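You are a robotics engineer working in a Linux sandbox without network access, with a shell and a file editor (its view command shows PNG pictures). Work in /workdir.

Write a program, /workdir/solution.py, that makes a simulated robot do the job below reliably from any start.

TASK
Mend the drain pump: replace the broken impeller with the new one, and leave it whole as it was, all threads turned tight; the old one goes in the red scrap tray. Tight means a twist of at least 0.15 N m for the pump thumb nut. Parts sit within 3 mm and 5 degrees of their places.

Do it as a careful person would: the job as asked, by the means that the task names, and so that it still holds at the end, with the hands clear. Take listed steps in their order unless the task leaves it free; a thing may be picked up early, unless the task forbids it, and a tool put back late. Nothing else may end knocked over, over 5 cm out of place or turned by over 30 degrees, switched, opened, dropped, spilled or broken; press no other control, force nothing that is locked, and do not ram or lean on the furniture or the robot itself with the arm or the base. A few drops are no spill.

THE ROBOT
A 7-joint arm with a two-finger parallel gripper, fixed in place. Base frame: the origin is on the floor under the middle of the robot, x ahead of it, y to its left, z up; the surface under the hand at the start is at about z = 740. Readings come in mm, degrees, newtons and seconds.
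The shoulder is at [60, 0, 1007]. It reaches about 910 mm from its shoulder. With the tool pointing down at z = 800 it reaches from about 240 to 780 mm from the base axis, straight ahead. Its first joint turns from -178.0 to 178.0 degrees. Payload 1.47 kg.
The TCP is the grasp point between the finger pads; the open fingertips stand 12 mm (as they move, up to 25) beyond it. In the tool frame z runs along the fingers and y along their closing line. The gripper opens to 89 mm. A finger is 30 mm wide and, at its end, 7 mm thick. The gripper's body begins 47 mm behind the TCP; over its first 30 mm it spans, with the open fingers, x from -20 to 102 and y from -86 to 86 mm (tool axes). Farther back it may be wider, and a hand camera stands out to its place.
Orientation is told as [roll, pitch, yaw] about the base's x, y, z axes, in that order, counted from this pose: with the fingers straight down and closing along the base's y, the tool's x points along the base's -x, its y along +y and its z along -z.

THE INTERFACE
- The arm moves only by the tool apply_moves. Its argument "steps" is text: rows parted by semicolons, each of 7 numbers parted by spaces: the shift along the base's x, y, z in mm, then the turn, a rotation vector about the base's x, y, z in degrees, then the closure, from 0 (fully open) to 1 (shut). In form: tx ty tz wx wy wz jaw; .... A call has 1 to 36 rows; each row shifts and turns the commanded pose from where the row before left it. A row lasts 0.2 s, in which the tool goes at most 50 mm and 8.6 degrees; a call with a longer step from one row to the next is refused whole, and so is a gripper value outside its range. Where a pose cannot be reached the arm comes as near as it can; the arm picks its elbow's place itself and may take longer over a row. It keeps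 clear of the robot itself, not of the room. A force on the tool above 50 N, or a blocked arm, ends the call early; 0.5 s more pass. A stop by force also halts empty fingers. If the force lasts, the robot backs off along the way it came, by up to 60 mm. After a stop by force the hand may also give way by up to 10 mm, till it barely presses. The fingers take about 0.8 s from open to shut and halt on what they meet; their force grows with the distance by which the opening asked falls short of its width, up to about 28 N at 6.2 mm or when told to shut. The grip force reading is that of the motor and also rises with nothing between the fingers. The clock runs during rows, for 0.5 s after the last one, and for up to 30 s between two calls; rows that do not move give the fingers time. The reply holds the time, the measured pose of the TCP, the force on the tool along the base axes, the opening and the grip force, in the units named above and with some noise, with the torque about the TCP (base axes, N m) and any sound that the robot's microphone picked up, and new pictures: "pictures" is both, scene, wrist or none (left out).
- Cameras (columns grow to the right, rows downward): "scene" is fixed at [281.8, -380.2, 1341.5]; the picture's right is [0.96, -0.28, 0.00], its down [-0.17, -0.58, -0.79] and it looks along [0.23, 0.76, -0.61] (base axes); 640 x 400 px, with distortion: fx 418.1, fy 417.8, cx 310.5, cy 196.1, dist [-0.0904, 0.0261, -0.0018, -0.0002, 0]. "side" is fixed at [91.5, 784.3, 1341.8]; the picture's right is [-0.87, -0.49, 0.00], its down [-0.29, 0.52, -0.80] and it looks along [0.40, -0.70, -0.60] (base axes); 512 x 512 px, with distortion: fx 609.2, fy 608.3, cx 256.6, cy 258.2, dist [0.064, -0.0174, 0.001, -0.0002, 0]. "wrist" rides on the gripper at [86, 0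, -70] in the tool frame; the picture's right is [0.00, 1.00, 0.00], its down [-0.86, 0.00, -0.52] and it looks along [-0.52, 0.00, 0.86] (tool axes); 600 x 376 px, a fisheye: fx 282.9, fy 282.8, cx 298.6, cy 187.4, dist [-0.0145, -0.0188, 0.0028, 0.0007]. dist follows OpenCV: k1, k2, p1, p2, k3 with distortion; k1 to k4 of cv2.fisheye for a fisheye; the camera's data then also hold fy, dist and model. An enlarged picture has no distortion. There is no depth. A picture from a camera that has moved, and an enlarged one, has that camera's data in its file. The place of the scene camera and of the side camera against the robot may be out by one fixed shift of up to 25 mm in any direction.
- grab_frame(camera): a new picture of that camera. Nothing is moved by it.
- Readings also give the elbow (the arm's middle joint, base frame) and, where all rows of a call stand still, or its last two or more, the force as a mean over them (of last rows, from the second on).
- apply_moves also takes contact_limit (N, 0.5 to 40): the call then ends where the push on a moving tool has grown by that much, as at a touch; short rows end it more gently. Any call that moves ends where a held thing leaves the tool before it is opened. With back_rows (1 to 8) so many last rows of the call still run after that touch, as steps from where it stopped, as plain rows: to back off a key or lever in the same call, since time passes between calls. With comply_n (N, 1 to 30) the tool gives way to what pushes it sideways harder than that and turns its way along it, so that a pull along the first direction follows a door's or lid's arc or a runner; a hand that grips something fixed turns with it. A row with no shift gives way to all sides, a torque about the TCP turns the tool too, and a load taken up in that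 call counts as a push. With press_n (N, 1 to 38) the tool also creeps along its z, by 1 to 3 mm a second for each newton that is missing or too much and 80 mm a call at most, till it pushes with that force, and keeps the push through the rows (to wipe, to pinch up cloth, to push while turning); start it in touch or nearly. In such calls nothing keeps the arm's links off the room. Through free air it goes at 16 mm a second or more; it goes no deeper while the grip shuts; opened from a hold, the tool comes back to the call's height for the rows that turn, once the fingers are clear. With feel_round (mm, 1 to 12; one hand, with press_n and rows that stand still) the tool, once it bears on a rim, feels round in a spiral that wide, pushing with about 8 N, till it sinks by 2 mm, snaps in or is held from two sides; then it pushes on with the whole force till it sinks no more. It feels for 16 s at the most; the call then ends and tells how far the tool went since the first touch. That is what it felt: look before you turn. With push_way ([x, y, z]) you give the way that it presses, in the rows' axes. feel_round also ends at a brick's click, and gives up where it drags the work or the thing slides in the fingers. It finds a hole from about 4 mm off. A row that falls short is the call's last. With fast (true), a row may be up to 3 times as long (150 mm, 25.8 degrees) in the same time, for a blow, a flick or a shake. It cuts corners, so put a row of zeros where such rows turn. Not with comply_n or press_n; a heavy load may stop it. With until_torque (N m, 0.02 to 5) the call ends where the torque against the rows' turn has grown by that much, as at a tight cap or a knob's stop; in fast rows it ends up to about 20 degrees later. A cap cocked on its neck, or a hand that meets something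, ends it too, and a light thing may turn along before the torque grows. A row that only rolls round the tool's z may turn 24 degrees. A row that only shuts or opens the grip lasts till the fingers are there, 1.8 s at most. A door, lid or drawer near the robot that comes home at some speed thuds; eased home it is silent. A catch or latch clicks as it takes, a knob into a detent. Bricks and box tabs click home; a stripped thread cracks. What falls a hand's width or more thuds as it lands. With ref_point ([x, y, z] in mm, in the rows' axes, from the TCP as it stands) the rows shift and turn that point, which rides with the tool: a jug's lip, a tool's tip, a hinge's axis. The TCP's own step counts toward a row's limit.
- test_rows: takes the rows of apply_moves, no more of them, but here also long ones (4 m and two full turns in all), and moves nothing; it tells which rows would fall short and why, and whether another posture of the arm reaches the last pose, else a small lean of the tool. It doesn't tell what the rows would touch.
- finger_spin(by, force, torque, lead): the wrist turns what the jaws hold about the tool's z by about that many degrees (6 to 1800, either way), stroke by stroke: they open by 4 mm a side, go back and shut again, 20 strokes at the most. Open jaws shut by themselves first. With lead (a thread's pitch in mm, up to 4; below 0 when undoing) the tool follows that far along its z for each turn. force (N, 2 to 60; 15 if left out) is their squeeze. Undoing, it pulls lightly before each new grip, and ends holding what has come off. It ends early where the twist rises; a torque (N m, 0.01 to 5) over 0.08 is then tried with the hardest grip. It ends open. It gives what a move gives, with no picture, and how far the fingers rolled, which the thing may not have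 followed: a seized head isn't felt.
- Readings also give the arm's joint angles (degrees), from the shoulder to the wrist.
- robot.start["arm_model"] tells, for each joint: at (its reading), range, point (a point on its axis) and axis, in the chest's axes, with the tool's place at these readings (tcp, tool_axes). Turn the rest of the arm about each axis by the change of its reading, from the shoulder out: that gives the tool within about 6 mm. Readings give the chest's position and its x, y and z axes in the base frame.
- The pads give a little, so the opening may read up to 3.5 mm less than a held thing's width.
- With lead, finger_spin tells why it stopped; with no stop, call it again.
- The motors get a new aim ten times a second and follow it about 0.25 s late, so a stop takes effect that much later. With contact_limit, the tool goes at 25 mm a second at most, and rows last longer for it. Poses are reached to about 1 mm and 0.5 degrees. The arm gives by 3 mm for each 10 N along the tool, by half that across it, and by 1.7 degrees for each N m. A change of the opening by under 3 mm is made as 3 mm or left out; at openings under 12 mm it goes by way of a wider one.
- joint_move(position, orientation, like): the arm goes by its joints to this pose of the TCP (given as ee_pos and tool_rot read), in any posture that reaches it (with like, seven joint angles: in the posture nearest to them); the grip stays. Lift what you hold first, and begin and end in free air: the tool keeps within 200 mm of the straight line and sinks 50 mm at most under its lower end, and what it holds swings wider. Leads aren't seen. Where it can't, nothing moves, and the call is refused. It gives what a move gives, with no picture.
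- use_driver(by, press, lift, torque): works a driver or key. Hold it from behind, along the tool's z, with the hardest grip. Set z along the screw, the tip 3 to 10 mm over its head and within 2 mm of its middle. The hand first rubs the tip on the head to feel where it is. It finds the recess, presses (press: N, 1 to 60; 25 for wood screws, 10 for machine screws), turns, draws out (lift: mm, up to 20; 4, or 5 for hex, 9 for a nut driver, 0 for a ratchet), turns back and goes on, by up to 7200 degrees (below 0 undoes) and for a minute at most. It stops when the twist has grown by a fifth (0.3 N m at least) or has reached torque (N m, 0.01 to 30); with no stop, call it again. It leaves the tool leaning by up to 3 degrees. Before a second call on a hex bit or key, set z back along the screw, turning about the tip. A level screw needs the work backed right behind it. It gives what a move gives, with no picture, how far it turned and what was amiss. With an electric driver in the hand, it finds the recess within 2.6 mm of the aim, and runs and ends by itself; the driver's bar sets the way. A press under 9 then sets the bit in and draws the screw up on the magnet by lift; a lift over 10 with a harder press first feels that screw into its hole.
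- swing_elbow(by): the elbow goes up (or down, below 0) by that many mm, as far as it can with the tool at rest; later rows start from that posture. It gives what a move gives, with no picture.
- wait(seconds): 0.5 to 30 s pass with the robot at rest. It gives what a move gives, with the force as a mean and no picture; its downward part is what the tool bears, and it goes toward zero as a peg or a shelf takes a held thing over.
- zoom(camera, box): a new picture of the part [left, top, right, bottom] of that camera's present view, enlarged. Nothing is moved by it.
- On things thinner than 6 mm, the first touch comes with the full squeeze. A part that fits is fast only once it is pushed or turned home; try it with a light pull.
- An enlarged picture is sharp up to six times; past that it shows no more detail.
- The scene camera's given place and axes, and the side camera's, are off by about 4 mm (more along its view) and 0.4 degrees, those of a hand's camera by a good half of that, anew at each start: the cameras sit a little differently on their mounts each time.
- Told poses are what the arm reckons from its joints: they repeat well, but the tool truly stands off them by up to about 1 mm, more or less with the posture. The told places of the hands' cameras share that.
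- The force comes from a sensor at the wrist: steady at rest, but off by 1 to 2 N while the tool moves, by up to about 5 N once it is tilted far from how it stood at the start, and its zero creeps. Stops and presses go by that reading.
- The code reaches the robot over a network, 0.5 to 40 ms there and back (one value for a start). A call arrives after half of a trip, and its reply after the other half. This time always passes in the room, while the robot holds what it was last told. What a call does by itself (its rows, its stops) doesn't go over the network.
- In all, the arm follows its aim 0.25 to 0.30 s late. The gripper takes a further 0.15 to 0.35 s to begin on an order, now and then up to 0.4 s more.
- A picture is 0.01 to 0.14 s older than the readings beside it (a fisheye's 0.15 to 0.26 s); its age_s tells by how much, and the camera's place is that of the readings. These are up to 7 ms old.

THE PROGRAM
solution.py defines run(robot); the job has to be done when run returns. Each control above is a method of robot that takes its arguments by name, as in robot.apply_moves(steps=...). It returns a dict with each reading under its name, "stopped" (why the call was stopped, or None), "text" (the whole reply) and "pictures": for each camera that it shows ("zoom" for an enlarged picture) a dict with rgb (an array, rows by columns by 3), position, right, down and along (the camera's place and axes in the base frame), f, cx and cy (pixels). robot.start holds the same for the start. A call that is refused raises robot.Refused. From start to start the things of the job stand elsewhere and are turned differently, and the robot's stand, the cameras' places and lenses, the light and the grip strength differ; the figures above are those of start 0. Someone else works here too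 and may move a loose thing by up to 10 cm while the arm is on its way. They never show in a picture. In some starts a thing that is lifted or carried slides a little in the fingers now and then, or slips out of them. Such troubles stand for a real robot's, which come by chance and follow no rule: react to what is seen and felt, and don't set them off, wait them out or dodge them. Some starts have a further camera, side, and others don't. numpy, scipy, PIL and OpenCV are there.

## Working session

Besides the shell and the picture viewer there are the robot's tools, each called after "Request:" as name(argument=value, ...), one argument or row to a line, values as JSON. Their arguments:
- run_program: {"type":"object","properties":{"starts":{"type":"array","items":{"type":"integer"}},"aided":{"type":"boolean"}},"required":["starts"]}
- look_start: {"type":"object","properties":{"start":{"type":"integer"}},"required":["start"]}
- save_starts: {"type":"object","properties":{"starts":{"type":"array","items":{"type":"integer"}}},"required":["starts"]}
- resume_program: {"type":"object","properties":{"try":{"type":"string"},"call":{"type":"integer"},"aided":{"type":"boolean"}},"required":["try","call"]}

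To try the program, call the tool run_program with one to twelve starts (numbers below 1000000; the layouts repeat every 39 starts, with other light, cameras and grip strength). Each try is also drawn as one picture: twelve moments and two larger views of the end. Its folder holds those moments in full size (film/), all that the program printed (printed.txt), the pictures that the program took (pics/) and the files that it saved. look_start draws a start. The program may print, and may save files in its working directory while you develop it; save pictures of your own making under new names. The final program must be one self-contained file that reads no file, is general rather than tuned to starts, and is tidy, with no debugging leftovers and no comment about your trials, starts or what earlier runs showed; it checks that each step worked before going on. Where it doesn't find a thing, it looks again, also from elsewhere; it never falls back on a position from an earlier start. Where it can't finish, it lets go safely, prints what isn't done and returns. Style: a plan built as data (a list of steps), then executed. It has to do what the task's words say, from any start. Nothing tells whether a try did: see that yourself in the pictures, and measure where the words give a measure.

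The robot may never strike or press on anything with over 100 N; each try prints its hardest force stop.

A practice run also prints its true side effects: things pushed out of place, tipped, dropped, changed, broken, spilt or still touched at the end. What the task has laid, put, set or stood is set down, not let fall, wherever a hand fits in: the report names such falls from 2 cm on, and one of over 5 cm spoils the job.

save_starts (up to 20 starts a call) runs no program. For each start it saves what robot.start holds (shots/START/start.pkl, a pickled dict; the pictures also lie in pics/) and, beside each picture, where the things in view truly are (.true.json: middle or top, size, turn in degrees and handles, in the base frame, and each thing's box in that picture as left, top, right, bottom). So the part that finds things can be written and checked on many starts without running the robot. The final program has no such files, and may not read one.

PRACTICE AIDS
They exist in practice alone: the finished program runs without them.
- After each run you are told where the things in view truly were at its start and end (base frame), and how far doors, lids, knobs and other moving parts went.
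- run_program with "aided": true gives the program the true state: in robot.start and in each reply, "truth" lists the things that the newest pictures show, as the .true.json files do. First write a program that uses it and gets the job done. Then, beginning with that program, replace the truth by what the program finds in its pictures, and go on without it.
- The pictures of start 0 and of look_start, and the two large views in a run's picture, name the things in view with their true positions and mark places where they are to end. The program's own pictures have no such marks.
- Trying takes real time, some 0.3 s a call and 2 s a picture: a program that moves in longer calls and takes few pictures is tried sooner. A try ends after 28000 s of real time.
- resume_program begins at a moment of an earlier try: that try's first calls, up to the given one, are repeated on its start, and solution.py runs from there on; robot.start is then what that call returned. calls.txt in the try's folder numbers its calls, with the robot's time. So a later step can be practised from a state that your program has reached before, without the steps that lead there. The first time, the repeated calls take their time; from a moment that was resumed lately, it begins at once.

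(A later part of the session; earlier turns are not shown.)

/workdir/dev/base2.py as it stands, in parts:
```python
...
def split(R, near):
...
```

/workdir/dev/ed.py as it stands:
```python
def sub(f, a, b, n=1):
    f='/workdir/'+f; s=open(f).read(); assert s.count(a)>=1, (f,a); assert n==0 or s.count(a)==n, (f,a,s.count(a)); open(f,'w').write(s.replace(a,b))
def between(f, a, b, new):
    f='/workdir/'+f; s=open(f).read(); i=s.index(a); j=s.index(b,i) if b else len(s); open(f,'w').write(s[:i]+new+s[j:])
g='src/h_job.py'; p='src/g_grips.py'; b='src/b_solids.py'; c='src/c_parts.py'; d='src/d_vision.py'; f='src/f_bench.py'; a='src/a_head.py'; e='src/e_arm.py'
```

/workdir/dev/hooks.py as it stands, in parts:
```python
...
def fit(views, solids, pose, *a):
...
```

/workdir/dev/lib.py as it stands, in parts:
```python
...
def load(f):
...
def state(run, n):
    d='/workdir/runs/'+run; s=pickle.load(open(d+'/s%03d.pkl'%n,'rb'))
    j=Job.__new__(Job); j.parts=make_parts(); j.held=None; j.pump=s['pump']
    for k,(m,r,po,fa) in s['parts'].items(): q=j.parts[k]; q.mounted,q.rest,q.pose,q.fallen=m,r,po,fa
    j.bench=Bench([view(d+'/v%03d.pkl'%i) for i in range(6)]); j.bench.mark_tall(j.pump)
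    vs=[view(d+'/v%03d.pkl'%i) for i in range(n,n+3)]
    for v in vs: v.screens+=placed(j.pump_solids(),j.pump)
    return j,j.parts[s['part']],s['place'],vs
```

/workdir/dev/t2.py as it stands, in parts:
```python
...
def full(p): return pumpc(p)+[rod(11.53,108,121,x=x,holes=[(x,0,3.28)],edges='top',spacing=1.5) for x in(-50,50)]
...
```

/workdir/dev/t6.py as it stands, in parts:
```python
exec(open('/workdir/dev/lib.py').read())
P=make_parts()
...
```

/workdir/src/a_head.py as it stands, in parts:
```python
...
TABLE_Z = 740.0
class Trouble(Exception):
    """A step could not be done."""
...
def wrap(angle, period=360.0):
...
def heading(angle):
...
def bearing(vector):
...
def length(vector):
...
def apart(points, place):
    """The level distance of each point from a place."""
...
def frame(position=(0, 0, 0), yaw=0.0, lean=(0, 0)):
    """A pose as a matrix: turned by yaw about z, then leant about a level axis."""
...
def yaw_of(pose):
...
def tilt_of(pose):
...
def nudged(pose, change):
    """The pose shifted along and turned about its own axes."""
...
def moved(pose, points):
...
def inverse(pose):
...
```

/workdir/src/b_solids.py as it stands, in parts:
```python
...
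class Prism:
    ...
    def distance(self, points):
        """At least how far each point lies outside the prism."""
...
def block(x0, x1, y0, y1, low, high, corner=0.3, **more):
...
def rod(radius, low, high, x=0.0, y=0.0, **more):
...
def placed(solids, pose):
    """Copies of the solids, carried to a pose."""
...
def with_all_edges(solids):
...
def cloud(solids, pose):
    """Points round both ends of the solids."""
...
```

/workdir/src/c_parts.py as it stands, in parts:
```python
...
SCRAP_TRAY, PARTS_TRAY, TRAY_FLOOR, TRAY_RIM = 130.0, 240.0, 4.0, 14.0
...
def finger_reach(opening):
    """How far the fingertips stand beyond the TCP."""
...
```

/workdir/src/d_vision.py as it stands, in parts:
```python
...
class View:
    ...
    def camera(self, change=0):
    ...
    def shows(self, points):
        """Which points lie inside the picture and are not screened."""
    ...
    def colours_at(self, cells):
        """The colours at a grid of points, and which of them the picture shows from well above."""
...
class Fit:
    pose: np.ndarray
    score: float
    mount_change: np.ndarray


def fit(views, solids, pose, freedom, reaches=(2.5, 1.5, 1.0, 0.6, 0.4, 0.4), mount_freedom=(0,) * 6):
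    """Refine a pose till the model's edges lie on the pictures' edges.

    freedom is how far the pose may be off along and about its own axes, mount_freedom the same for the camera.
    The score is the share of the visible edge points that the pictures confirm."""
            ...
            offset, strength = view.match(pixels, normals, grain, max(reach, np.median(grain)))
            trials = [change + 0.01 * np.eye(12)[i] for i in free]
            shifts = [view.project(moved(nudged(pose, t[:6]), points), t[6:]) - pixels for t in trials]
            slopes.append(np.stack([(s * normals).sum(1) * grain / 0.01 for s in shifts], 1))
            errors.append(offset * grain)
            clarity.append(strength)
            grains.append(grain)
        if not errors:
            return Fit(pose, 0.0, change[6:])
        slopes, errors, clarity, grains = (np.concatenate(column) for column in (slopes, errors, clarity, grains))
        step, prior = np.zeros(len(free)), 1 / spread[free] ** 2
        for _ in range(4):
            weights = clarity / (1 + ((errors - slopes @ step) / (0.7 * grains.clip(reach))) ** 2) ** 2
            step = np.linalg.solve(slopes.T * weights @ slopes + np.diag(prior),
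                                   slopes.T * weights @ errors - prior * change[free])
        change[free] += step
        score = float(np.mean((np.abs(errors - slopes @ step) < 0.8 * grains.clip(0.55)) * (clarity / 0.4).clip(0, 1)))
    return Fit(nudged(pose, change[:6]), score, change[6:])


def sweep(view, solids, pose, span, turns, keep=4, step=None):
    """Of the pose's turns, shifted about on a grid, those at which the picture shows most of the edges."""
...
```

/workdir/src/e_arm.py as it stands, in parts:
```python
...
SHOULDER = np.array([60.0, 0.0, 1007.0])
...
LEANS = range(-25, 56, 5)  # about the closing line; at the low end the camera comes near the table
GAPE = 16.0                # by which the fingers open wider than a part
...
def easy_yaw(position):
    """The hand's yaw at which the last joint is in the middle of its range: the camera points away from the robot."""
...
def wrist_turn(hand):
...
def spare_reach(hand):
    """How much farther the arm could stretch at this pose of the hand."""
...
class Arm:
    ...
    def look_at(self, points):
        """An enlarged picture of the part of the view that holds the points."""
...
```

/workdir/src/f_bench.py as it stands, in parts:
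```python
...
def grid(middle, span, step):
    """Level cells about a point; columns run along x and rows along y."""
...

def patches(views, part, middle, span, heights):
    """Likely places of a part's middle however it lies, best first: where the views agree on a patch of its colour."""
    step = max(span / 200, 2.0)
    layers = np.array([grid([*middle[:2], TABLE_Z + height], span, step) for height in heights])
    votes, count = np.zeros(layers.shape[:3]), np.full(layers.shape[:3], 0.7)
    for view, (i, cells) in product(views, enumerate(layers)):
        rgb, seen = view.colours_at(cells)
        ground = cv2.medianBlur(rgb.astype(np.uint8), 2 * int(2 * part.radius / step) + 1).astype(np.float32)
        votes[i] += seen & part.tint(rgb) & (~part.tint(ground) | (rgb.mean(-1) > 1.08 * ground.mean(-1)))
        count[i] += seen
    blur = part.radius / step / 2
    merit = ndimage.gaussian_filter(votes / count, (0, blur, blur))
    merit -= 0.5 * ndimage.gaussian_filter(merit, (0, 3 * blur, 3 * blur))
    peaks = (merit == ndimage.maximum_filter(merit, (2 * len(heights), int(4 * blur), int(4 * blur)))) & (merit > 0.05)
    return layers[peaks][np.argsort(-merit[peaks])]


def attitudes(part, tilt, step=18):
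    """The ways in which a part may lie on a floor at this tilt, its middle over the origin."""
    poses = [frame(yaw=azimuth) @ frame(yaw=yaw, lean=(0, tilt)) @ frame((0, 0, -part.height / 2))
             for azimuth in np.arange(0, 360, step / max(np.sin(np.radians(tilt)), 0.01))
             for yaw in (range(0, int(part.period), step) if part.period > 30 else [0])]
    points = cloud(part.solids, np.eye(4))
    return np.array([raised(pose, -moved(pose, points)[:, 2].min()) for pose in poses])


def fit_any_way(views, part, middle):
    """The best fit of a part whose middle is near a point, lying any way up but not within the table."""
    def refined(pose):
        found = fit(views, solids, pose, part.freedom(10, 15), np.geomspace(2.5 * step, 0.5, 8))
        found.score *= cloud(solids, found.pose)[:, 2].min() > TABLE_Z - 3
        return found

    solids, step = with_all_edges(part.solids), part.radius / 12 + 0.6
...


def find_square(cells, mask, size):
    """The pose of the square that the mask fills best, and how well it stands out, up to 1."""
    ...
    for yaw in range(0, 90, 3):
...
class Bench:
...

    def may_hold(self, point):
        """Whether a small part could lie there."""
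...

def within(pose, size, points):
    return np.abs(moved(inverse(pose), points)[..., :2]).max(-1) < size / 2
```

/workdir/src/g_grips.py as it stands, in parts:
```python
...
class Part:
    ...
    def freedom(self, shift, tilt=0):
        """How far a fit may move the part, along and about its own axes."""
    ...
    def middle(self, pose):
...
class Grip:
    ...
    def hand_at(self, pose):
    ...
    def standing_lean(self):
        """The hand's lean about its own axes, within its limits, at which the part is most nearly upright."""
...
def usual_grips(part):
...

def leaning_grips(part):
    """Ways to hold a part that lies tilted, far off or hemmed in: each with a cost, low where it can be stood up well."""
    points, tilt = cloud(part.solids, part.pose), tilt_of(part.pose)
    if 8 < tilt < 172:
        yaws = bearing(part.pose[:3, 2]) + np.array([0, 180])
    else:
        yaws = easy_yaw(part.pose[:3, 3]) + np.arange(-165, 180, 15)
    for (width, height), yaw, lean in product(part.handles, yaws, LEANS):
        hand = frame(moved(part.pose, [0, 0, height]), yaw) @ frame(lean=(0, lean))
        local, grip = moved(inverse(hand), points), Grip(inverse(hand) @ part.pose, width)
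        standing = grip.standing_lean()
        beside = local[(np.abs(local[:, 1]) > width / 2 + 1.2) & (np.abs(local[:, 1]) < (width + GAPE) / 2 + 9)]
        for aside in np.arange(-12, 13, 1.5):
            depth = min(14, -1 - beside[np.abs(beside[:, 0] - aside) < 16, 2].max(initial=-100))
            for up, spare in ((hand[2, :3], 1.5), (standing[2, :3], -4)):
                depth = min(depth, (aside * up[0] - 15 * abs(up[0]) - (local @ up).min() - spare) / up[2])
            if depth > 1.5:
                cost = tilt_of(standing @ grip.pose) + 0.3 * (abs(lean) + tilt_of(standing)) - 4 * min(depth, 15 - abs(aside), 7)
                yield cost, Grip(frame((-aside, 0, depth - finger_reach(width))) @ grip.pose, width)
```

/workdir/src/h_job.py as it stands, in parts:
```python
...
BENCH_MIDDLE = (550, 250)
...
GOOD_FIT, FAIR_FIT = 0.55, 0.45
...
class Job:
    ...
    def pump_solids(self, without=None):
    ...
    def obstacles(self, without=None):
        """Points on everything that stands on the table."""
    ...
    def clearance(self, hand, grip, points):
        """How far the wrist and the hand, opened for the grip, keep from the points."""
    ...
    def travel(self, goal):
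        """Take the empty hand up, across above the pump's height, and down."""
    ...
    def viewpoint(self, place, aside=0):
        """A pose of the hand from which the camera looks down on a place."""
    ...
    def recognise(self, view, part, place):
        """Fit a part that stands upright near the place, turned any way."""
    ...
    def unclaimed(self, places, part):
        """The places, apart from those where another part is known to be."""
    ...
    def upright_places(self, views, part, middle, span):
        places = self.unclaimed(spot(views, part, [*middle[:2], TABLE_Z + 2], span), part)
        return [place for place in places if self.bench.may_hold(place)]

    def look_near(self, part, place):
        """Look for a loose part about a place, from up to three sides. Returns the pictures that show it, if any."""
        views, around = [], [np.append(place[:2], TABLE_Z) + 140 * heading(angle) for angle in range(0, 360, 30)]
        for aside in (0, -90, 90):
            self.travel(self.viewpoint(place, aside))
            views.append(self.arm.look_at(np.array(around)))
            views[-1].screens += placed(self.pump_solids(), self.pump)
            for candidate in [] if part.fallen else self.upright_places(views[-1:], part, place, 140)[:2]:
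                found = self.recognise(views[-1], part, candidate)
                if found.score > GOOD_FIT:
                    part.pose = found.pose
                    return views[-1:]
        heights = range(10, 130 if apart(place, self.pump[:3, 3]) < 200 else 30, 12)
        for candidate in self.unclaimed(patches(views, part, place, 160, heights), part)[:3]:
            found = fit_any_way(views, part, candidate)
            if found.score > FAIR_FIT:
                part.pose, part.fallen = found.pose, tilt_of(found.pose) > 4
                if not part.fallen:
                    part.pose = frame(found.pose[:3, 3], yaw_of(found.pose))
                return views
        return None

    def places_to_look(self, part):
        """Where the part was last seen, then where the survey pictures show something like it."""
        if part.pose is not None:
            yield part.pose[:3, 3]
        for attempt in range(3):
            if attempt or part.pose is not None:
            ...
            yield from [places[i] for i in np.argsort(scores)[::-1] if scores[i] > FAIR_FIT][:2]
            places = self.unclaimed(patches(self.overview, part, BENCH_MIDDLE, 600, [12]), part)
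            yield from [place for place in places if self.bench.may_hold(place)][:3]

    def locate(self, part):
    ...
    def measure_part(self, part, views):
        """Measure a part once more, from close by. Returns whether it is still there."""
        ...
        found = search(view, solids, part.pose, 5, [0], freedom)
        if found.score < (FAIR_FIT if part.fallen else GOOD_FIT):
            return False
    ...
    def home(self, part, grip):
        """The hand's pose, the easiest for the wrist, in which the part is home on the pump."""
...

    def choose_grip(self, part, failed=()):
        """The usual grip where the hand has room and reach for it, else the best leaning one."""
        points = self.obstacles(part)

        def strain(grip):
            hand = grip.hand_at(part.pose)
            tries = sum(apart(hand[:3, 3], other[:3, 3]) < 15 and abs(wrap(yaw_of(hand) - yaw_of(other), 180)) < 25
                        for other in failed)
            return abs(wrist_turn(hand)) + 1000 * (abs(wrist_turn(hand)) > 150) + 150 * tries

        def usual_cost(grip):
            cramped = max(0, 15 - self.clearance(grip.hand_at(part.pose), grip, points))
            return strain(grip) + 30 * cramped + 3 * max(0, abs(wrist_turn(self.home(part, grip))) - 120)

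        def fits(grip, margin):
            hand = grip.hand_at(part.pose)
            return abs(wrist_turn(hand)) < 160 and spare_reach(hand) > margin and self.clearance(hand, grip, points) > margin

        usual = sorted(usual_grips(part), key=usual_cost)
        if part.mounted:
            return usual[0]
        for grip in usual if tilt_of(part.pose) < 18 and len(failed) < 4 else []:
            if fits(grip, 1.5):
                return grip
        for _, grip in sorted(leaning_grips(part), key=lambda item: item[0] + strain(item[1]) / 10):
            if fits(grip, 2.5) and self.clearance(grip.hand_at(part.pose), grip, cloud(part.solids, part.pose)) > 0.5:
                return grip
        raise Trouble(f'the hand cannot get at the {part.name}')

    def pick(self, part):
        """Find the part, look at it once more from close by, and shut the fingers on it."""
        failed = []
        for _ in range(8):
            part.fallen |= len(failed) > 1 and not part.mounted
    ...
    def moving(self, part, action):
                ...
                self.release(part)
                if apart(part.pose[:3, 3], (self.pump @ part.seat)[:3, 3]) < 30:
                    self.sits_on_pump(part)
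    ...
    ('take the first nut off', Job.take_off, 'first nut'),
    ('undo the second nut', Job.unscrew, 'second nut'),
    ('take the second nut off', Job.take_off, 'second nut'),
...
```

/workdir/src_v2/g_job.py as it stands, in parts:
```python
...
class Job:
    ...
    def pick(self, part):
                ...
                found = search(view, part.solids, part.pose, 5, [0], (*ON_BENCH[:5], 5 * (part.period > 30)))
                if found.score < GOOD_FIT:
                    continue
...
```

View /workdir/view/a.jpg

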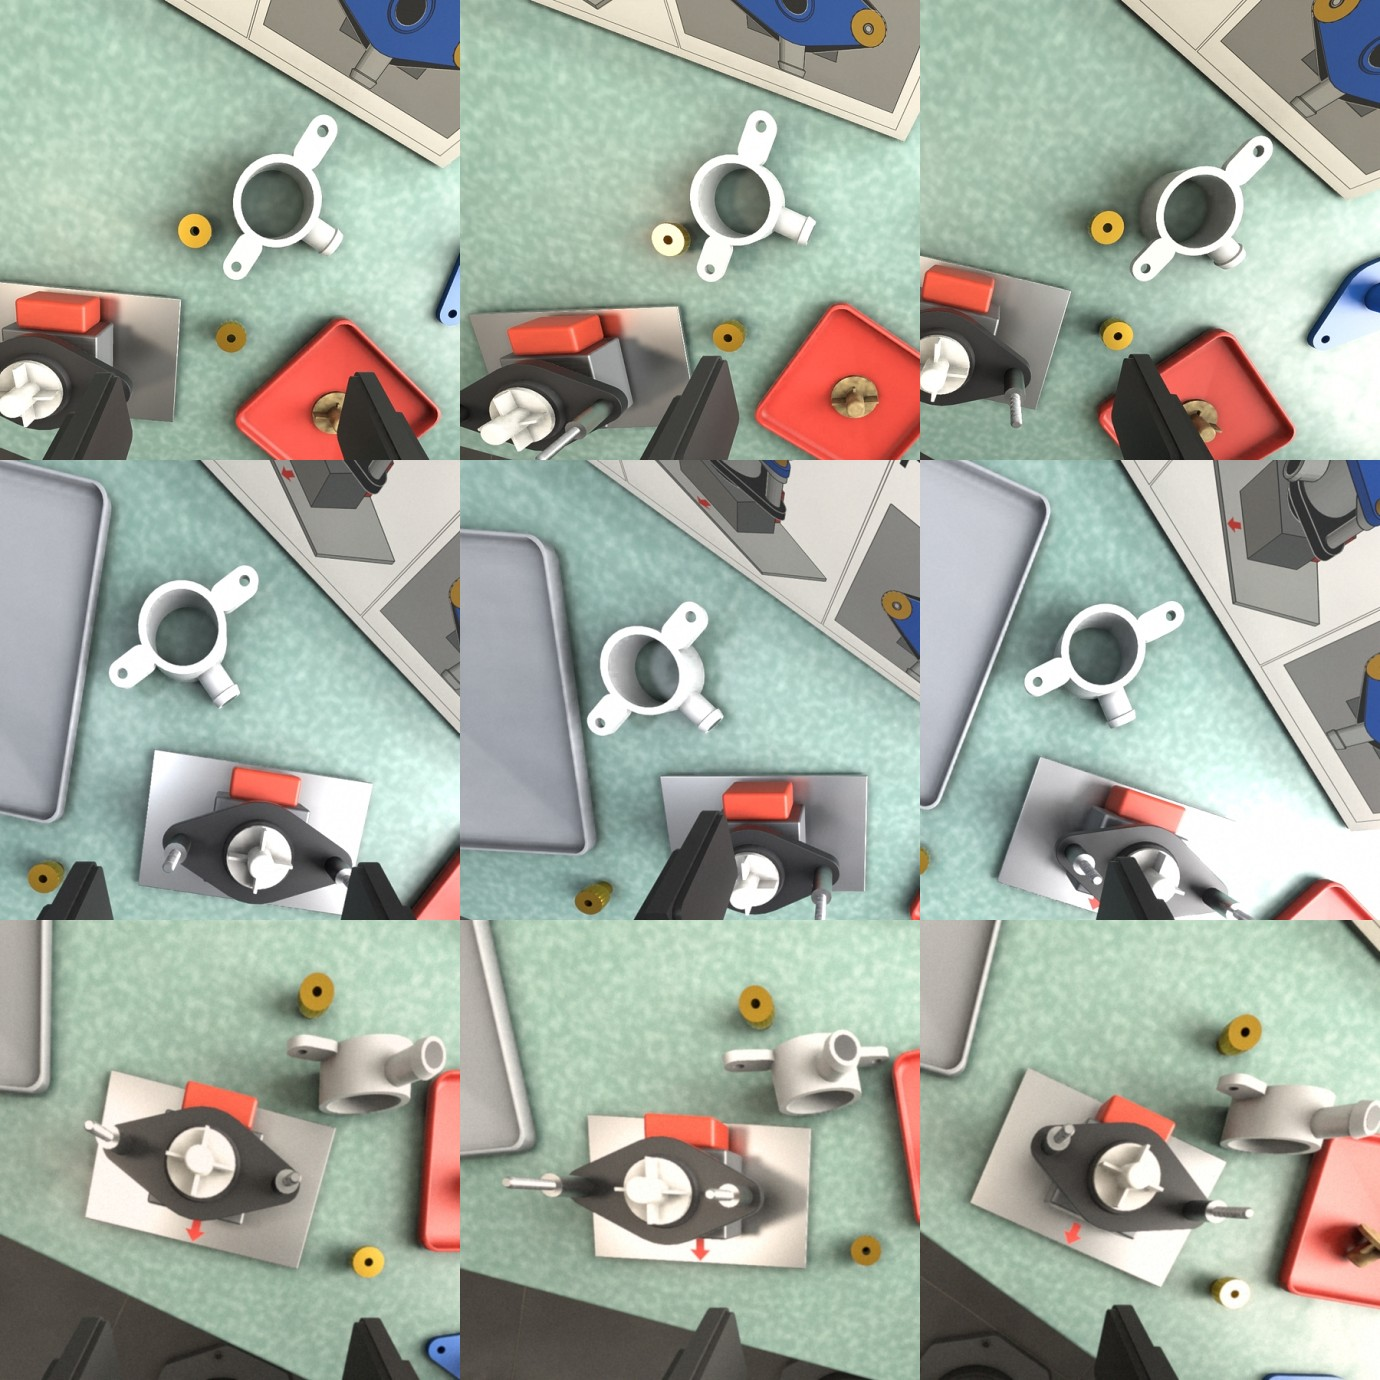

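```bash
cd /workdir; for s in 109 82 84; do for k in "first nut" cover old new; do python3 dev/ev.py 027_start$s "$k" 0 16 2>/dev/null | grep -v "GRIP\|force on the tool\|set_down True" | cut -c1-170; done; done
```

```text
    INJECT drop first nut row 11 of 14
247 #release #pick #look_near v017 v018 v019 |  ANYWAY first nut [614. 420. 750.] -> [613.4 420.5 751.4] tilt 179 az 147 score 0.78 (25s)
     CHOSEN w 23.7 tilt0 179 hand tilt 5 wrist -0 after 119 [-1.8 0.2 -6.4] (1s)
252 v020 | TRUE nut(680,354,750 y158 t180)
312 #look_near v021 v022 v023 |  ANYWAY first nut [679. 356. 750.] -> [678.7 356.2 749.8] tilt 179 az -150 score 0.77 (11s)
     CHOSEN w 23.7 tilt0 179 hand tilt 55 wrist 30 after 99 [ -0.4 0.1 -12.7] (1s)
330 #carry #set_down #measure_grip v025 | TRUE nut(666,339,781 y1 t100)
342 #look_near v026 | TRUE nut(667,332,751 y-4 t67)
397 v027 v028 |  ANYWAY first nut [666. 335. 750.] -> [665.8 333.7 751.6] tilt 68 az 92 score 0.65 (17s)
456 #pick #look_near v029 v030 v031 |  ANYWAY first nut [666. 334. 750.] -> [666.1 333.6 753.2] tilt 69 az 92 score 0.71 (11s)
     CHOSEN w 23.7 tilt0 69 hand tilt 10 wrist 62 after 4 [ 18.8 0. -24.9] (0s)
    INJECT drop cover row 16 of 21
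696 #release #pick #look_near v041 | TRUE cov(705,169,757 y-160 t0)
751 v042 v043 |  ANYWAY cover [707. 169. 750.] -> [704.3 170.5 758.2] tilt 0 az -58 score 0.74 (48s)
768 #carry #set_down #measure_grip v045 | TRUE cov(751,125,781 y172 t0)
777  # take_off ['housing']
    INJECT drop old impeller row 3 of 17
839 #release #pick #look_near v049 | TRUE bro(536,364,817 y-69 t10)
894 v050 v051 |  ANYWAY old impeller [533. 363. 822.] -> [534.8 365.2 816.8] tilt 11 az -78 score 0.83 (19s)
910 #scrap #carry v053 | TRUE bro(582,169,780 y-67 t1)
913 #set_down #measure_grip v054 | TRUE bro(583,169,780 y-67 t1)
926 #is_scrapped #look_near v055 | TRUE bro(583,169,755 y-67 t0)
981 v056 v057 |  ANYWAY old impeller [582. 170. 750.] -> [581.7 170. 755.9] tilt 1 az -42 score 0.78 (23s)
986  #find_scrap_tray v058 # put_on ['new impeller']
    INJECT drop new impeller row 13 of 15
1012 #release #sits_on_pump v061 | TRUE new(535,384,827 y108 t35)
     -> sits_on_pump True
1035 #release #measure_pump v063 | TRUE new(532,390,820 y101 t0)
1052 #lift_off #set_on #carry #measure_grip v064 | TRUE new(531,391,841 y101 t0)
1062 #measure_pump v065 #measure_grip v066 | TRUE new(532,390,842 y112 t1)
1072 #measure_pump v067 #measure_grip v068 | TRUE new(532,390,842 y117 t1)
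       !['the tool went since the first touch: [-0.9, -1.5, -0.1]', 'stopped in row 10: it sank an
     -> set_on True
       !['heard: snap']
    INJECT drop first nut row 3 of 11
       !['heard: thud']
152 #release #pick #look_near v014 | TRUE nut(408,379,752 y-140 t90)
207 v015 v016 |  ANYWAY first nut [406. 380. 750.] -> [408. 378.1 752.2] tilt 91 az 129 score 0.66 (11s)
     CHOSEN w 23.7 tilt0 91 hand tilt 55 wrist -100 after 11 [ -1.4 0. -30.2] (0s)
212 v017 | TRUE nut(319,421,752 y-63 t90)
272 #look_near v018 v019 v020 |  ANYWAY first nut [315. 420. 750.] -> [318.9 420.5 752.5] tilt 93 az -155 score 0.59 (25s)
     CHOSEN w 23.7 tilt0 93 hand tilt 55 wrist -35 after 13 [ -1.8 -0. -29.6] (0s)
287 #carry |    !['stopped in row 11: the held thing left the tool; the command']
300 #release #pick #look_near v022 | TRUE nut(331,408,752 y131 t90)
355 v023 v024 |  ANYWAY first nut [328. 406. 750.] -> [330.2 407.6 751.7] tilt 94 az -141 score 0.59 (11s)
     CHOSEN w 23.7 tilt0 94 hand tilt 55 wrist -17 after 14 [ -2. -0. -29.2] (0s)
       !['out of reach, approached as far as the arm can: row 2 (row 2']
374 #carry #set_down #measure_grip v026 | TRUE nut(354,403,775 y69 t14)
    INJECT drop cover row 12 of 13
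592 #release #pick #look_near v034 | TRUE cov(344,210,757 y-63 t0)
651 v035 v036 |  ANYWAY cover [344. 210. 750.] -> [343.7 209.1 757.6] tilt 0 az 73 score 0.67 (47s)
670 #carry #set_down #measure_grip v038 | TRUE cov(341,210,782 y-61 t0)
679  # take_off ['housing']
    INJECT drop old impeller row 10 of 17
749 #release #pick #look_near v042 | TRUE bro(521,138,761 y-63 t20)
806 v043 v044 |  ANYWAY old impeller [520. 139. 750.] -> [520.5 136.6 761.4] tilt 21 az -82 score 0.70 (24s)
     CHOSEN w 15 tilt0 21 hand tilt 0 wrist 81 after 0 [ 0.8 0. -35.7] (0s)
824 #scrap #carry v046 | TRUE bro(539,86,780 y178 t1)
845 #is_scrapped #look_near v048 | TRUE bro(538,87,755 y178 t0)
902 v049 v050 |  ANYWAY old impeller [538. 86. 750.] -> [537.5 86.3 755.2] tilt 0 az -84 score 0.73 (19s)
908  #find_scrap_tray v051 # put_on ['new impeller']
    INJECT drop first nut row 1 of 12
       !['heard: thud']
194 #release #pick #look_near v017 | TRUE nut(660,305,751 y104 t67)
249 v018 v019 |  ANYWAY first nut [656. 306. 750.] -> [658.2 306.1 753.3] tilt 69 az 139 score 0.64 (21s)
     CHOSEN w 23.7 tilt0 69 hand tilt 20 wrist -67 after 64 [ -7.5 0. -21.2] (2s)
267 #carry #set_down #measure_grip v021 | TRUE nut(715,257,774 y51 t62)
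279 #look_near v022 | TRUE nut(716,260,752 y-9 t90)
334 v023 v024 |  ANYWAY first nut [716. 264. 750.] -> [714.9 261.3 753.4] tilt 92 az 81 score 0.58 (11s)
393 #pick #look_near v025 v026 v027 |  ANYWAY first nut [715. 263. 750.] -> [714.9 261.8 752.5] tilt 93 az 81 score 0.48 (15s)
     CHOSEN w 23.7 tilt0 93 hand tilt 5 wrist 59 after 33 [ 13.5 0. -16.5] (0s)
411 #carry #set_down #measure_grip v029 | TRUE nut(715,257,777 y65 t31)
    INJECT drop cover row 12 of 18
1936 #release #pick #look_near v110 | TRUE cov(558,78,757 y-79 t0)
1991 v111 v112 |  ANYWAY cover [558. 75. 750.] -> [556.7 78.5 757.8] tilt 0 az 20 score 0.79 (55s)
2008 #carry #set_down #measure_grip v114 | TRUE cov(546,-8,780 y103 t0)
2017  # take_off ['housing']
    INJECT drop old impeller row 1 of 16
2080 #release #pick #look_near v118 | TRUE bro(576,273,820 y-79 t0)
2135 v119 v120 |  ANYWAY old impeller [576. 272. 822.] -> [574.8 273.7 801.1] tilt 177 az -136 score 0.74 (24s)
     CHOSEN w 40 tilt0 177 hand tilt 25 wrist 30 after 103 [ -9.8 0. -17. ] (7s)
2208 v121 #release #look_near v122 v123 v124 |  ANYWAY old impeller [575. 272. 822.] -> [574.9 274.2 801.2] tilt 179 az -164 score 0.74 (23s)
     CHOSEN w 40 tilt0 179 hand tilt 25 wrist 60 after 100 [ -9.7 0. -16.6] (5s)
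2281 v125 #release #look_near v126 v127 v128 |  ANYWAY old impeller [573. 270. 810.] -> [574.1 274.3 801.2] tilt 175 az 173 score 0.71 (22s)
     CHOSEN w 40 tilt0 175 hand tilt 25 wrist 90 after 96 [ -9.6 0.1 -16.5] (5s)
2354 v129 #release #look_near v130 v131 v132 |  ANYWAY old impeller [573. 270. 810.] -> [574.1 274.4 801.7] tilt 175 az 175 score 0.67 (22s)
     CHOSEN w 40 tilt0 175 hand tilt 25 wrist 120 after 95 [ -9.5 0.1 -16.5] (5s)
2427 v133 #release #look_near v134 v135 v136 |  ANYWAY old impeller [573. 270. 810.] -> [574. 274.3 801.5] tilt 175 az 173 score 0.67 (23s)
     CHOSEN w 40 tilt0 175 hand tilt 25 wrist 60 after 98 [ -9.6 0.2 -16.5] (8s)
2444 #scrap #carry v138 | TRUE bro(668,67,795 y-125 t82)
    INJECT drop new impeller row 3 of 14
2553 #release #pick #look_near v146 | TRUE new(530,393,751 y-28 t0)
2608 v147 v148 |  ANYWAY new impeller [530. 393. 750.] -> [529.3 393.6 751.9] tilt 1 az -23 score 0.76 (20s)
2625 #set_on #carry #measure_grip v150 | TRUE new(575,273,841 y-77 t0)
2630 #measure_pump v151 | TRUE new(575,274,841 y-77 t0)
     -> set_on True
       !['heard: snap']
2655 #release #sits_on_pump v152 | TRUE new(576,273,819 y-77 t0)
     -> sits_on_pump True
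2659  # put_on ['housing']
```

```bash
cd /workdir; python3 - <<'E'
exec(open('dev/ed.py').read())
sub(d,"""    score: float
    mount_change: np.ndarray
""","""    score: float
    count: int
    mount_change: np.ndarray

    def evidence(self):
        \"\"\"How many more edge points the pictures confirm than chance would.\"\"\"
        return self.count * (self.score - 0.33)
""")
sub(d,"return Fit(pose, 0.0, change[6:])","return Fit(pose, 0.0, 0, change[6:])")
sub(d,"return Fit(nudged(pose, change[:6]), score, change[6:])","return Fit(nudged(pose, change[:6]), score, len(errors), change[6:])")
between(f,"def patches(","def attitudes(",'''def patches(views, part, bench, middle, span, heights):
    """Likely places of a part's middle however it lies, best first: where the views agree on a patch of its colour."""
    step = max(span / 200, 2.0)
    layers = np.array([grid([*middle[:2], TABLE_Z + height], span, step) for height in heights])
    votes, count = np.zeros(layers.shape[:3]), np.full(layers.shape[:3], 0.7)
    for view, (i, cells) in product(views, enumerate(layers)):
        (rgb, seen), eye = view.colours_at(cells), view.camera()[:3, 3]
        behind = eye + (cells - eye) * (eye[2] - TABLE_Z) / (eye[2] - cells[..., 2:])
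        tinted = seen & part.tint(rgb) & bench.is_open(behind)
        if part.tint is is_pale:
            level = rgb.mean(-1)
            brighter = level > 1.08 * cv2.medianBlur(level.astype(np.uint8), 2 * int(45 / step) + 1)
            tinted &= brighter & view.shows(behind)
        votes[i] += tinted
        count[i] += seen
    blur = min(part.radius, 30) / step / 2
    merit = ndimage.gaussian_filter(votes / count, (0, blur, blur), mode='constant')
    peaks = (merit == ndimage.maximum_filter(merit, (2 * len(heights), int(4 * blur), int(4 * blur)))) & (merit > 0.08)
    return layers[peaks][np.argsort(-merit[peaks])]


''')
between(f,"def fit_any_way(","def find_square(",'''def fit_any_way(views, part, middle, others):
    """The best fit of a part whose middle is near a point, lying any way up but not within the table or other solids."""
    def refined(pose):
        found = fit(views, solids, pose, part.freedom(10, 15), np.geomspace(2.5 * step, 0.5, 8))
        points = cloud(solids, found.pose)
        found.score *= min(points[:, 2].min() - TABLE_Z, *[other.distance(points).min() for other in others]) > -3.5
        return found

    solids, step = with_all_edges(part.solids), part.radius / 12 + 0.6
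    floor = frame([*middle[:2], TABLE_Z + 2 if middle[2] < TABLE_Z + 50 else middle[2] - part.height / 2])
    clearest = sorted(views, key=lambda view: -view.shows(grid(middle, part.radius, step)).sum())[:2]
    fits = [refined(start) for view, tilt in product(clearest, range(0, 181, 18))
            for start in sweep(view, solids, floor, 6 * step, attitudes(part, tilt), 2, step)]
    return max((refined(found.pose) for found in sorted(fits, key=Fit.evidence)[-6:]), key=Fit.evidence)


''')
between(f,"    def may_hold(","def within(",'''    def is_open(self, points):
        """Whether a small part could lie at each point."""
        column, row = np.round((points - self.cells[0, 0]) / self.STEP).astype(int).clip(0, len(self.top) - 1).T[:2]
        return (self.top & ~self.tall)[row, column].T

    def rim_points(self):
        trays = ((self.scrap_tray, SCRAP_TRAY / 2), (self.parts_tray, PARTS_TRAY / 2))
        return np.vstack([cloud([block(-half, half, -half, half, 0, TRAY_RIM, 10)], pose) for pose, half in trays])


''')
sub(g,"return [place for place in places if self.bench.may_hold(place)]","return [place for place in places if self.bench.is_open(place)]")
sub(g,"""            places = self.unclaimed(patches(self.overview, part, BENCH_MIDDLE, 600, [12]), part)
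            yield from [place for place in places if self.bench.may_hold(place)][:3]
""","""            yield from self.unclaimed(patches(self.overview, part, self.bench, BENCH_MIDDLE, 600, [12]), part)[:3]
""")
E
cat > /tmp/t4.py <<'E'
exec(open('/workdir/dev/lib.py').read())
import re
from multiprocessing import Pool
def cases():
    for d in sorted(glob.glob('/workdir/runs/02[67]_*')):
        seen=set()
        for sf in sorted(glob.glob(d+'/s*.pkl')):
            s=pickle.load(open(sf,'rb')); n=int(sf[-7:-4])
            if not s['parts'][s['part']][3]: continue
            key={'first nut':'nut','second nut':'nut','old impeller':'broken'}.get(s['part'],s['part'])
            T=[t for k in range(3) if os.path.exists(d+'/v%03d.pkl'%(n+k)) for t in load(d+'/v%03d.pkl'%(n+k))['truth'] or [] if key in t['name'] and 'centre' in t and t['centre'][2]>700]
            if not T: continue
            t=min(T,key=lambda t:apart(t['centre'],s['place'])+1000*(abs(t['centre'][2]-850)<2)); k=(s['part'],*np.round(np.array(t['centre'])/8))
            if k in seen: continue
            seen.add(k); yield d.split('/')[-1],n,t
def one(c):
    run,n,t=c; j,p,place,vs=state(run,n)
    P=j.unclaimed(patches(vs,p,j.bench,place,160,range(10,130 if apart(place,j.pump[:3,3])<200 else 40,12)),p)
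    U=[u for v in vs for u in j.upright_places([v],p,place,140)[:1]]
    return '%s %d %s true %s t%d | patches %s | upright %s'%(run[4:],n,p.name,np.round(t['centre']).astype(int).tolist(),t['tilt'],[(round(apart(x,t['centre'])),round(x[2]-t['centre'][2])) for x in P[:4]],[round(apart(x,t['centre'])) for x in U])
C=list(cases()); pickle.dump(C,open('/tmp/cases.pkl','wb'))
with Pool(8) as pool: print('\n'.join(pool.map(one,C)))
E
nproc; OMP_NUM_THREADS=1 OPENBLAS_NUM_THREADS=1 python3 /tmp/t4.py
```

```text
2
start109 16 new impeller true [577, 687, 755] t0 | patches [(129, 7), (3, -5), (149, -5), (141, 7)] | upright [3, 4, 2]
start109 28 new impeller true [581, 692, 755] t0 | patches [(130, -5), (4, -5), (147, -5), (141, 7)] | upright [3, 3, 1]
start109 32 new impeller true [582, 693, 755] t0 | patches [(125, 7), (5, -5), (148, -5), (140, 19)] | upright [2, 3, 1]
start109 21 first nut true [680, 354, 750] t180 | patches [(4, 0), (80, 24), (99, 24), (298, 0)] | upright [7, 2, 11]
start109 26 first nut true [667, 332, 751] t67 | patches [(3, -1), (152, 47), (153, 59), (106, 83)] | upright [7, 5, 10]
start109 34 first nut true [666, 342, 750] t0 | patches [(3, 0), (106, 84)] | upright [2, 2, 3]
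start109 41 cover true [705, 169, 757] t0 | patches [(15, -7)] | upright [1, 1, 2]
start109 49 old impeller true [536, 364, 817] t10 | patches [(3, -7), (131, -67), (106, -67)] | upright [136, 123, 133]
start109 55 old impeller true [583, 169, 755] t0 | patches [(2, -5), (119, -5), (171, 19)] | upright [2, 2, 2]
start109 73 housing true [707, 288, 756] t0 | patches [(116, 66), (40, 6), (42, -6), (121, -6)] | upright [15, 14, 15]
start82 14 first nut true [408, 379, 752] t90 | patches [(2, -2), (91, -2), (125, -2), (162, 34)] | upright [0, 1, 10]
start82 18 first nut true [319, 421, 752] t90 | patches [(5, -2), (243, 34), (171, -2), (205, -2)] | upright [5, 14, 1]
start82 22 first nut true [331, 408, 752] t90 | patches [(157, 46), (3, -2), (65, 106), (108, -2)] | upright [0, 5, 10]
start82 27 first nut true [355, 405, 750] t0 | patches [(157, 60), (174, 0), (0, 0), (69, 108)] | upright [1, 2, 1]
start82 34 cover true [344, 210, 757] t0 | patches [(12, -7)] | upright [1, 1, 1]
start82 42 old impeller true [521, 138, 761] t20 | patches [(3, -11), (100, -11)] | upright [3, 3, 2]
start82 48 old impeller true [538, 87, 755] t0 | patches [(1, -5), (138, -5)] | upright [1, 144, 2]
start82 61 housing true [560, 413, 756] t0 | patches [(97, 90), (153, 102), (41, -6), (19, -6)] | upright [10, 11, 126]
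start83 14 first nut true [401, 416, 752] t90 | patches [(2, -2), (178, -2), (134, -2), (128, 22)] | upright [1, 1, 10]
start84 17 first nut true [660, 305, 751] t67 | patches [(2, -1), (105, -1), (57, 83), (32, 107)] | upright [8, 2, 16]
start84 22 first nut true [716, 260, 752] t90 | patches [(4, -2), (170, -2), (156, 82), (43, 106)] | upright [2, 2, 10]
start84 30 first nut true [723, 263, 751] t67 | patches [(4, -1), (166, -1), (163, 71), (46, 107)] | upright [6, 5, 8]
start84 38 first nut true [715, 256, 750] t0 | patches [(158, 0), (2, 12), (142, 84), (154, 72)] | upright [1, 2, 2]
start84 101 first nut true [773, 270, 750] t0 | patches [(2, 12), (158, 0), (167, 84), (157, 96)] | upright [2, 2, 2]
start84 110 cover true [558, 78, 757] t0 | patches [(13, -7)] | upright [1, 1, 1]
start84 118 old impeller true [576, 273, 820] t0 | patches [(2, 2), (139, -70), (139, -70)] | upright [131, 141, 141]
start84 140 old impeller true [658, 71, 756] t124 | patches [(4, -6), (112, -6), (166, 18)] | upright [3, 12, 3]
start84 146 new impeller true [530, 393, 751] t0 | patches [(88, 107), (203, 35), (2, -1), (122, 71)] | upright [1, 0, 1]
start84 158 housing true [679, 199, 780] t90 | patches [(11, -18), (134, 54), (201, 42), (194, 30)] | upright [98, 103, 163]
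start85 14 first nut true [407, 286, 759] t90 | patches [(3, -9), (112, -9), (191, 27), (63, 63)] | upright [2, 9, 10]
start86 17 first nut true [675, 203, 850] t0 | patches [(20, -100), (74, 8), (113, -100), (166, -88)] | upright [17, 123, 55]
```

```bash
cd /workdir; cat > /tmp/t5.py <<'E'
exec(open('/workdir/dev/lib.py').read())
from multiprocessing import Pool
C=pickle.load(open('/tmp/cases.pkl','rb'))
pick=[0,3,4,6,7,9,12,15,18,19,20,26,27,28,29,30,31]
def one(c):
    run,n,t=c; j,p,place,vs=state(run,n)
    P=j.unclaimed(patches(vs,p,j.bench,place,160,range(10,130 if apart(place,j.pump[:3,3])<200 else 40,12)),p)[:3]
    if p.name=='housing': P=[j.upright_places(vs[:1],p,place,140)[0]+[0,0,16]]+P[:2]
    out=[]
    for x in P:
        r=fit_any_way(vs,p,x,placed(j.pump_solids(),j.pump)); m=p.middle(r.pose)
        out.append('[d%d t%d s%.2f n%d e%d]'%(length(m-t['centre']),tilt_of(r.pose),r.score,r.count,r.evidence()))
    return '%s %d %s t%d '%(run[4:],n,p.name,t['tilt'])+' '.join(out)
with Pool(2) as pool:
    for l in pool.imap(one,[C[i] for i in pick]): print(l,flush=True)
E
OMP_NUM_THREADS=1 OPENBLAS_NUM_THREADS=1 timeout 575 python3 /tmp/t5.py
```

```text
Traceback (most recent call last):
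  File "/tmp/t5.py", line 15, in <module>
    for l in pool.imap(one,[C[i] for i in pick]): print(l,flush=True)
                            ~^^^
IndexError: list index out of range
```

```bash
cd /workdir; sed -i 's/^pick=.*/pick=[0,3,4,6,7,9,12,15,18,19,20,25,26,27,28,29,30]/' /tmp/t5.py; OMP_NUM_THREADS=1 OPENBLAS_NUM_THREADS=1 python3 /tmp/t5.py
```

```text
start109 16 new impeller t0 [d139 t70 s0.29 n490 e-17] [d3 t1 s0.72 n643 e251] [d154 t124 s0.36 n415 e11]
start109 21 first nut t180 [d2 t179 s0.77 n391 e173] [d75 t114 s0.25 n303 e-22] [d86 t97 s0.42 n356 e30]
start109 26 first nut t67 [d2 t68 s0.65 n358 e115] [d156 t42 s0.30 n179 e-4] [d158 t131 s0.29 n191 e-8]
start109 41 cover t0 [d2 t0 s0.74 n1169 e481]
start109 49 old impeller t10 [d1 t11 s0.83 n462 e231] [d149 t128 s0.32 n331 e-4] [d117 t150 s0.32 n322 e-2]
start109 73 housing t0 [d14 t0 s0.84 n1535 e785] [d161 t126 s0.36 n428 e14] [d14 t0 s0.84 n1535 e785]
start82 22 first nut t90 [d159 t96 s0.36 n246 e8] [d0 t94 s0.59 n372 e95] [d115 t87 s0.47 n200 e28]
start82 42 old impeller t20 [d1 t20 s0.70 n542 e199] [d92 t37 s0.39 n297 e19]
start83 14 first nut t90 [d1 t91 s0.57 n361 e86] [d189 t79 s0.68 n80 e28] [d135 t90 s0.45 n124 e15]
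start84 17 first nut t67 [d3 t69 s0.65 n355 e112] [d114 t123 s0.14 n70 e-13] [d102 t58 s0.36 n336 e10]
start84 22 first nut t90 [d2 t92 s0.58 n371 e92] [d170 t93 s0.18 n187 e-28] [d179 t138 s0.65 n120 e38]
Still running in the background as job /tmp/bash_jobs.1000/79f1be4436c5 (pid 6291).
```

```bash
tail -6 /tmp/bash_jobs.1000/79f1be4436c5/stdout
```

```text
start84 118 old impeller t0 [d1 t2 s0.66 n540 e179] [d149 t169 s0.38 n244 e11] [d150 t169 s0.30 n297 e-8]
start84 140 old impeller t124 [d1 t124 s0.60 n353 e94] [d120 t111 s0.36 n207 e7] [d179 t100 s0.33 n184 e0]
start84 146 new impeller t0 [d125 t82 s0.55 n257 e56] [d207 t42 s0.34 n97 e1] [d1 t0 s0.75 n651 e274]
start84 158 housing t90 [d119 t18 s0.00 n0 e0] [d13 t89 s0.59 n1222 e320] [d132 t83 s0.45 n614 e71]
start85 14 first nut t90 [d0 t92 s0.53 n370 e75] [d104 t11 s0.41 n71 e5] [d204 t36 s0.45 n216 e25]
start86 17 first nut t0 [d101 t70 s0.45 n74 e8] [d82 t83 s0.43 n323 e33] [d167 t106 s0.00 n38 e-12]
```

```bash
cd /workdir; for s in 109 82 83 84; do awk '/CHOSEN/{c=1} c&&/search n=/{printf "%s:%s ",$2,$NF; getline; if($1=="fit") printf "(%s) ",$NF; c=0}' runs/027_start$s/log.txt; echo; done
```

```text
n=6:0.83 n=2:0.33 n=2:0.87 (0.70) n=2:1.00 (0.69) 
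n=2:0.43 n=2:0.83 (0.60) n=2:0.84 (0.60) n=4:0.98 (0.74) n=5:0.29 n=5:0.21 
n=2:0.84 (0.58) n=2:0.67 (0.53) n=2:0.83 (0.52) n=2:0.84 (0.53) n=2:0.83 (0.56) n=2:0.85 (0.53) n=2:0.84 (0.54) n=2:0.81 (0.51) 
n=6:0.71 n=2:0.85 (0.62) n=2:0.85 (0.48) n=2:0.97 (0.57) n=2:0.96 (0.76) n=2:0.85 (0.62) n=2:0.86 (0.61) n=2:0.82 (0.65) n=2:0.94 (0.64) n=2:0.99 (0.65) n=2:0.96 (0.69) n=2:0.38 n=2:1.00 (0.66) n=4:0.87 (0.77) n=4:0.92 (0.77) n=4:0.71 (0.72) n=4:0.84 (0.71) n=4:0.82 (0.70) n=5:0.39 n=5:0.32 n=5:0.33 n=5:0.35 n=5:0.39 n=5:0.30 
```

```bash
cd /workdir; python3 - <<'E'
exec(open('dev/ed.py').read())
between(g,"    def look_near(","    def places_to_look(",'''    def look_near(self, part, place):
        """Look for a loose part about a place, from up to three sides. Returns the pictures that show it, if any."""
        views, seeds, pump = [], [], placed(self.pump_solids(), self.pump)
        for aside in (0, -90, 90):
            self.travel(self.viewpoint(place, aside))
            views.append(self.arm.look_at(cloud([rod(140, 0, 0)], frame([*place[:2], TABLE_Z]))))
            views[-1].screens += pump
            for candidate in self.upright_places(views[-1:], part, place, 140)[:2]:
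                found = self.recognise(views[-1], part, candidate)
                if found.score > GOOD_FIT and not part.fallen:
                    part.pose = found.pose
                    return views[-1:]
                if found.score > GOOD_FIT and not seeds:
                    seeds.append(part.middle(found.pose))
        heights = range(10, 130 if apart(place, self.pump[:3, 3]) < 200 else 40, 12)
        for seed in seeds + self.unclaimed(patches(views, part, self.bench, place, 160, heights), part)[:4]:
            found = fit_any_way(views, part, seed, pump)
            if found.evidence() > 40:
                part.pose, part.fallen = found.pose, True
                self.travel(self.viewpoint(part.middle(part.pose), 30))
                if self.measure_part(part, views):
                    if tilt_of(part.pose) < 4:
                        part.pose, part.fallen = frame(part.pose[:3, 3], yaw_of(part.pose)), False
                    return views
        return None

''')
sub(g,"if found.score < (FAIR_FIT if part.fallen else GOOD_FIT):","if found.score < GOOD_FIT:")
sub(g,"if apart(part.pose[:3, 3], (self.pump @ part.seat)[:3, 3]) < 30:","if apart(part.pose[:3, 3], (self.pump @ part.seat)[:3, 3]) < 70:")
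between(g,"    def choose_grip(","    def pick(",'''    def choose_grip(self, part, failed=()):
        """The usual grip where the hand has room and reach for it, else the best leaning one."""
        points, rims = self.obstacles(part), self.bench.rim_points()

        def drawback(grip):
            hand = grip.hand_at(part.pose)
            tries = sum(apart(hand[:3, 3], other[:3, 3]) < 15 and abs(wrap(yaw_of(hand) - yaw_of(other), 180)) < 25
                        for other in failed)
            room = self.clearance(hand, grip, points)
            if abs(wrist_turn(hand)) > 155 or (not part.mounted and min(spare_reach(hand), room) < 2):
                return np.inf
            cramped = 3 * max(0, 15 - room) + 12 * np.clip(6 - self.clearance(hand, grip, rims), 0, 12)
            awkward = 0.3 * max(0, abs(wrist_turn(self.home(part, grip))) - 120) * (tilt_of(grip.pose) < 4)
            return abs(wrist_turn(hand)) / 10 + 30 * tries + cramped + awkward

        def options():
            if tilt_of(part.pose) < 18:
                yield from ((-100, grip) for grip in usual_grips(part))
            if not part.mounted:
                yield 0, None
                yield from sorted(leaning_grips(part), key=lambda option: option[0])

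        best, least = None, np.inf
        for cost, grip in options():
            if cost >= least:
                break
            if grip and cost + drawback(grip) < least:
                best, least = grip, cost + drawback(grip)
        if best is None:
            raise Trouble(f'the hand cannot get at the {part.name}')
        return best

''')
between(p,"def leaning_grips(",None,'''def leaning_grips(part):
    """Ways to hold a part that lies tilted, far off or hemmed in: each with a cost, low where it can be stood up well."""
    points, tilt = cloud(part.solids, part.pose), tilt_of(part.pose)
    if 8 < tilt < 172:
        yaws = bearing(part.pose[:3, 2]) + np.array([0, 180])
    else:
        yaws = easy_yaw(part.pose[:3, 3]) + np.arange(-150, 151, 15)
    ways = list(product(part.handles, yaws))
    if abs(tilt - 90) < 25:
        ways += product([(part.height, part.height / 2)], yaws + 90)
    for ((width, height), yaw), lean in product(ways, LEANS):
        hand = frame(moved(part.pose, [0, 0, height]), yaw) @ frame(lean=(0, lean))
        local, grip = moved(inverse(hand), points), Grip(inverse(hand) @ part.pose, width)
        standing, across = grip.standing_lean(), np.abs(local[:, 1])
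        beside = local[(across > width / 2 + (5 if width == part.height else 1.2)) & (across < (width + GAPE) / 2 + 9)]
        for aside in np.arange(-12, 13, 1.5):
            depth = min(14, -1 - beside[np.abs(beside[:, 0] - aside) < 16, 2].max(initial=-100))
            for up, spare in ((hand[2, :3], 1.5), (standing[2, :3], -4)):
                depth = min(depth, (aside * up[0] - 15 * abs(up[0]) - (local @ up).min() - spare) / up[2])
            held = Grip(frame((-aside, 0, depth - finger_reach(width))) @ grip.pose, width)
            if depth > 1.5 and cloud(part.solids, held.pose)[:, 2].max() < 45:
                firmness = min(depth, 15 - abs(aside), 7)
                yield 28 + tilt_of(standing @ grip.pose) + 0.3 * (abs(lean) + tilt_of(standing)) - 4 * firmness, held


''')
E
cat > /tmp/t6.py <<'E'
exec(open('/workdir/dev/lib.py').read())
def show(j,p,pose):
    p.pose=pose; p.mounted=False; t=time.time()
    try: g=j.choose_grip(p)
    except Trouble as e: print(p.name,'tilt',round(tilt_of(pose)),e); return
    h=g.hand_at(pose)
    print(p.name,'r',round(apart(pose[:3,3],SHOULDER)),'tilt',round(tilt_of(pose)),'w',g.width,'lean',round(tilt_of(h)),'wrist',round(wrist_turn(h)),'after',round(tilt_of(g.standing_lean()@g.pose)),'room %.0f rims %.0f'%(j.clearance(h,g,j.obstacles(p)),j.clearance(h,g,j.bench.rim_points())),'own %.1f'%j.clearance(h,g,cloud(p.solids,pose)),'%.1fs'%(time.time()-t))
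def P(p,m,t,az,spin=0): return frame(m,az)@frame(yaw=spin,lean=(0,t))@frame((0,0,-p.height/2))
j,p,_,_=state('027_start83',14); show(j,p,P(p,[400.5,417,751.7],91,163)); print(np.round(j.bench.parts_tray[:3,3]),yaw_of(j.bench.parts_tray))
j,p,_,_=state('027_start85',14); show(j,p,P(p,[407.6,286,758.8],92,-20))
j,p,_,_=state('027_start84',17); show(j,p,P(p,[658.2,306.1,753.3],69,139))
j,p,_,vs=state('027_start84',158); r=fit_any_way(vs,p,np.array([675,195,762.]),placed(j.pump_solids(),j.pump)); show(j,p,r.pose)
j,p,_,_=state('026_start109',16)
for r in (-200,-100,0,10,20): show(j,p,frame(np.array([575,689,744])+r*heading(53),26.7))
E
python3 /tmp/t6.py
```

```text
first nut r 542 tilt 91 w 21 lean 5 wrist 22 after 81 room 15 rims 7 own 7.8 3.2s
[422. 570. 740.] 6.000000000000001
first nut r 445 tilt 92 w 21 lean 0 wrist 30 after 82 room 2 rims 67 own 7.6 6.2s
first nut r 676 tilt 69 w 21 lean 0 wrist 22 after 59 room 12 rims 42 own 4.6 4.3s
housing r 633 tilt 89 w 32 lean 15 wrist -80 after 80 room 12 rims 32 own 2.8 4.3s
new impeller r 660 tilt 0 w 15 lean 0 wrist 63 after 0 room 42 rims 42 own 0.7 0.1s
new impeller r 760 tilt 0 w 15 lean 15 wrist 15 after 0 room 76 rims 7 own 2.5 4.5s
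new impeller r 860 tilt 0 w 15 lean 45 wrist -15 after 0 room 38 rims 42 own 2.1 20.7s
new impeller r 870 tilt 0 w 15 lean 50 wrist -15 after 0 room 28 rims 45 own 2.2 21.8s
new impeller r 880 tilt 0 w 15 lean 55 wrist -15 after 0 room 20 rims 44 own 1.8 21.6s
```

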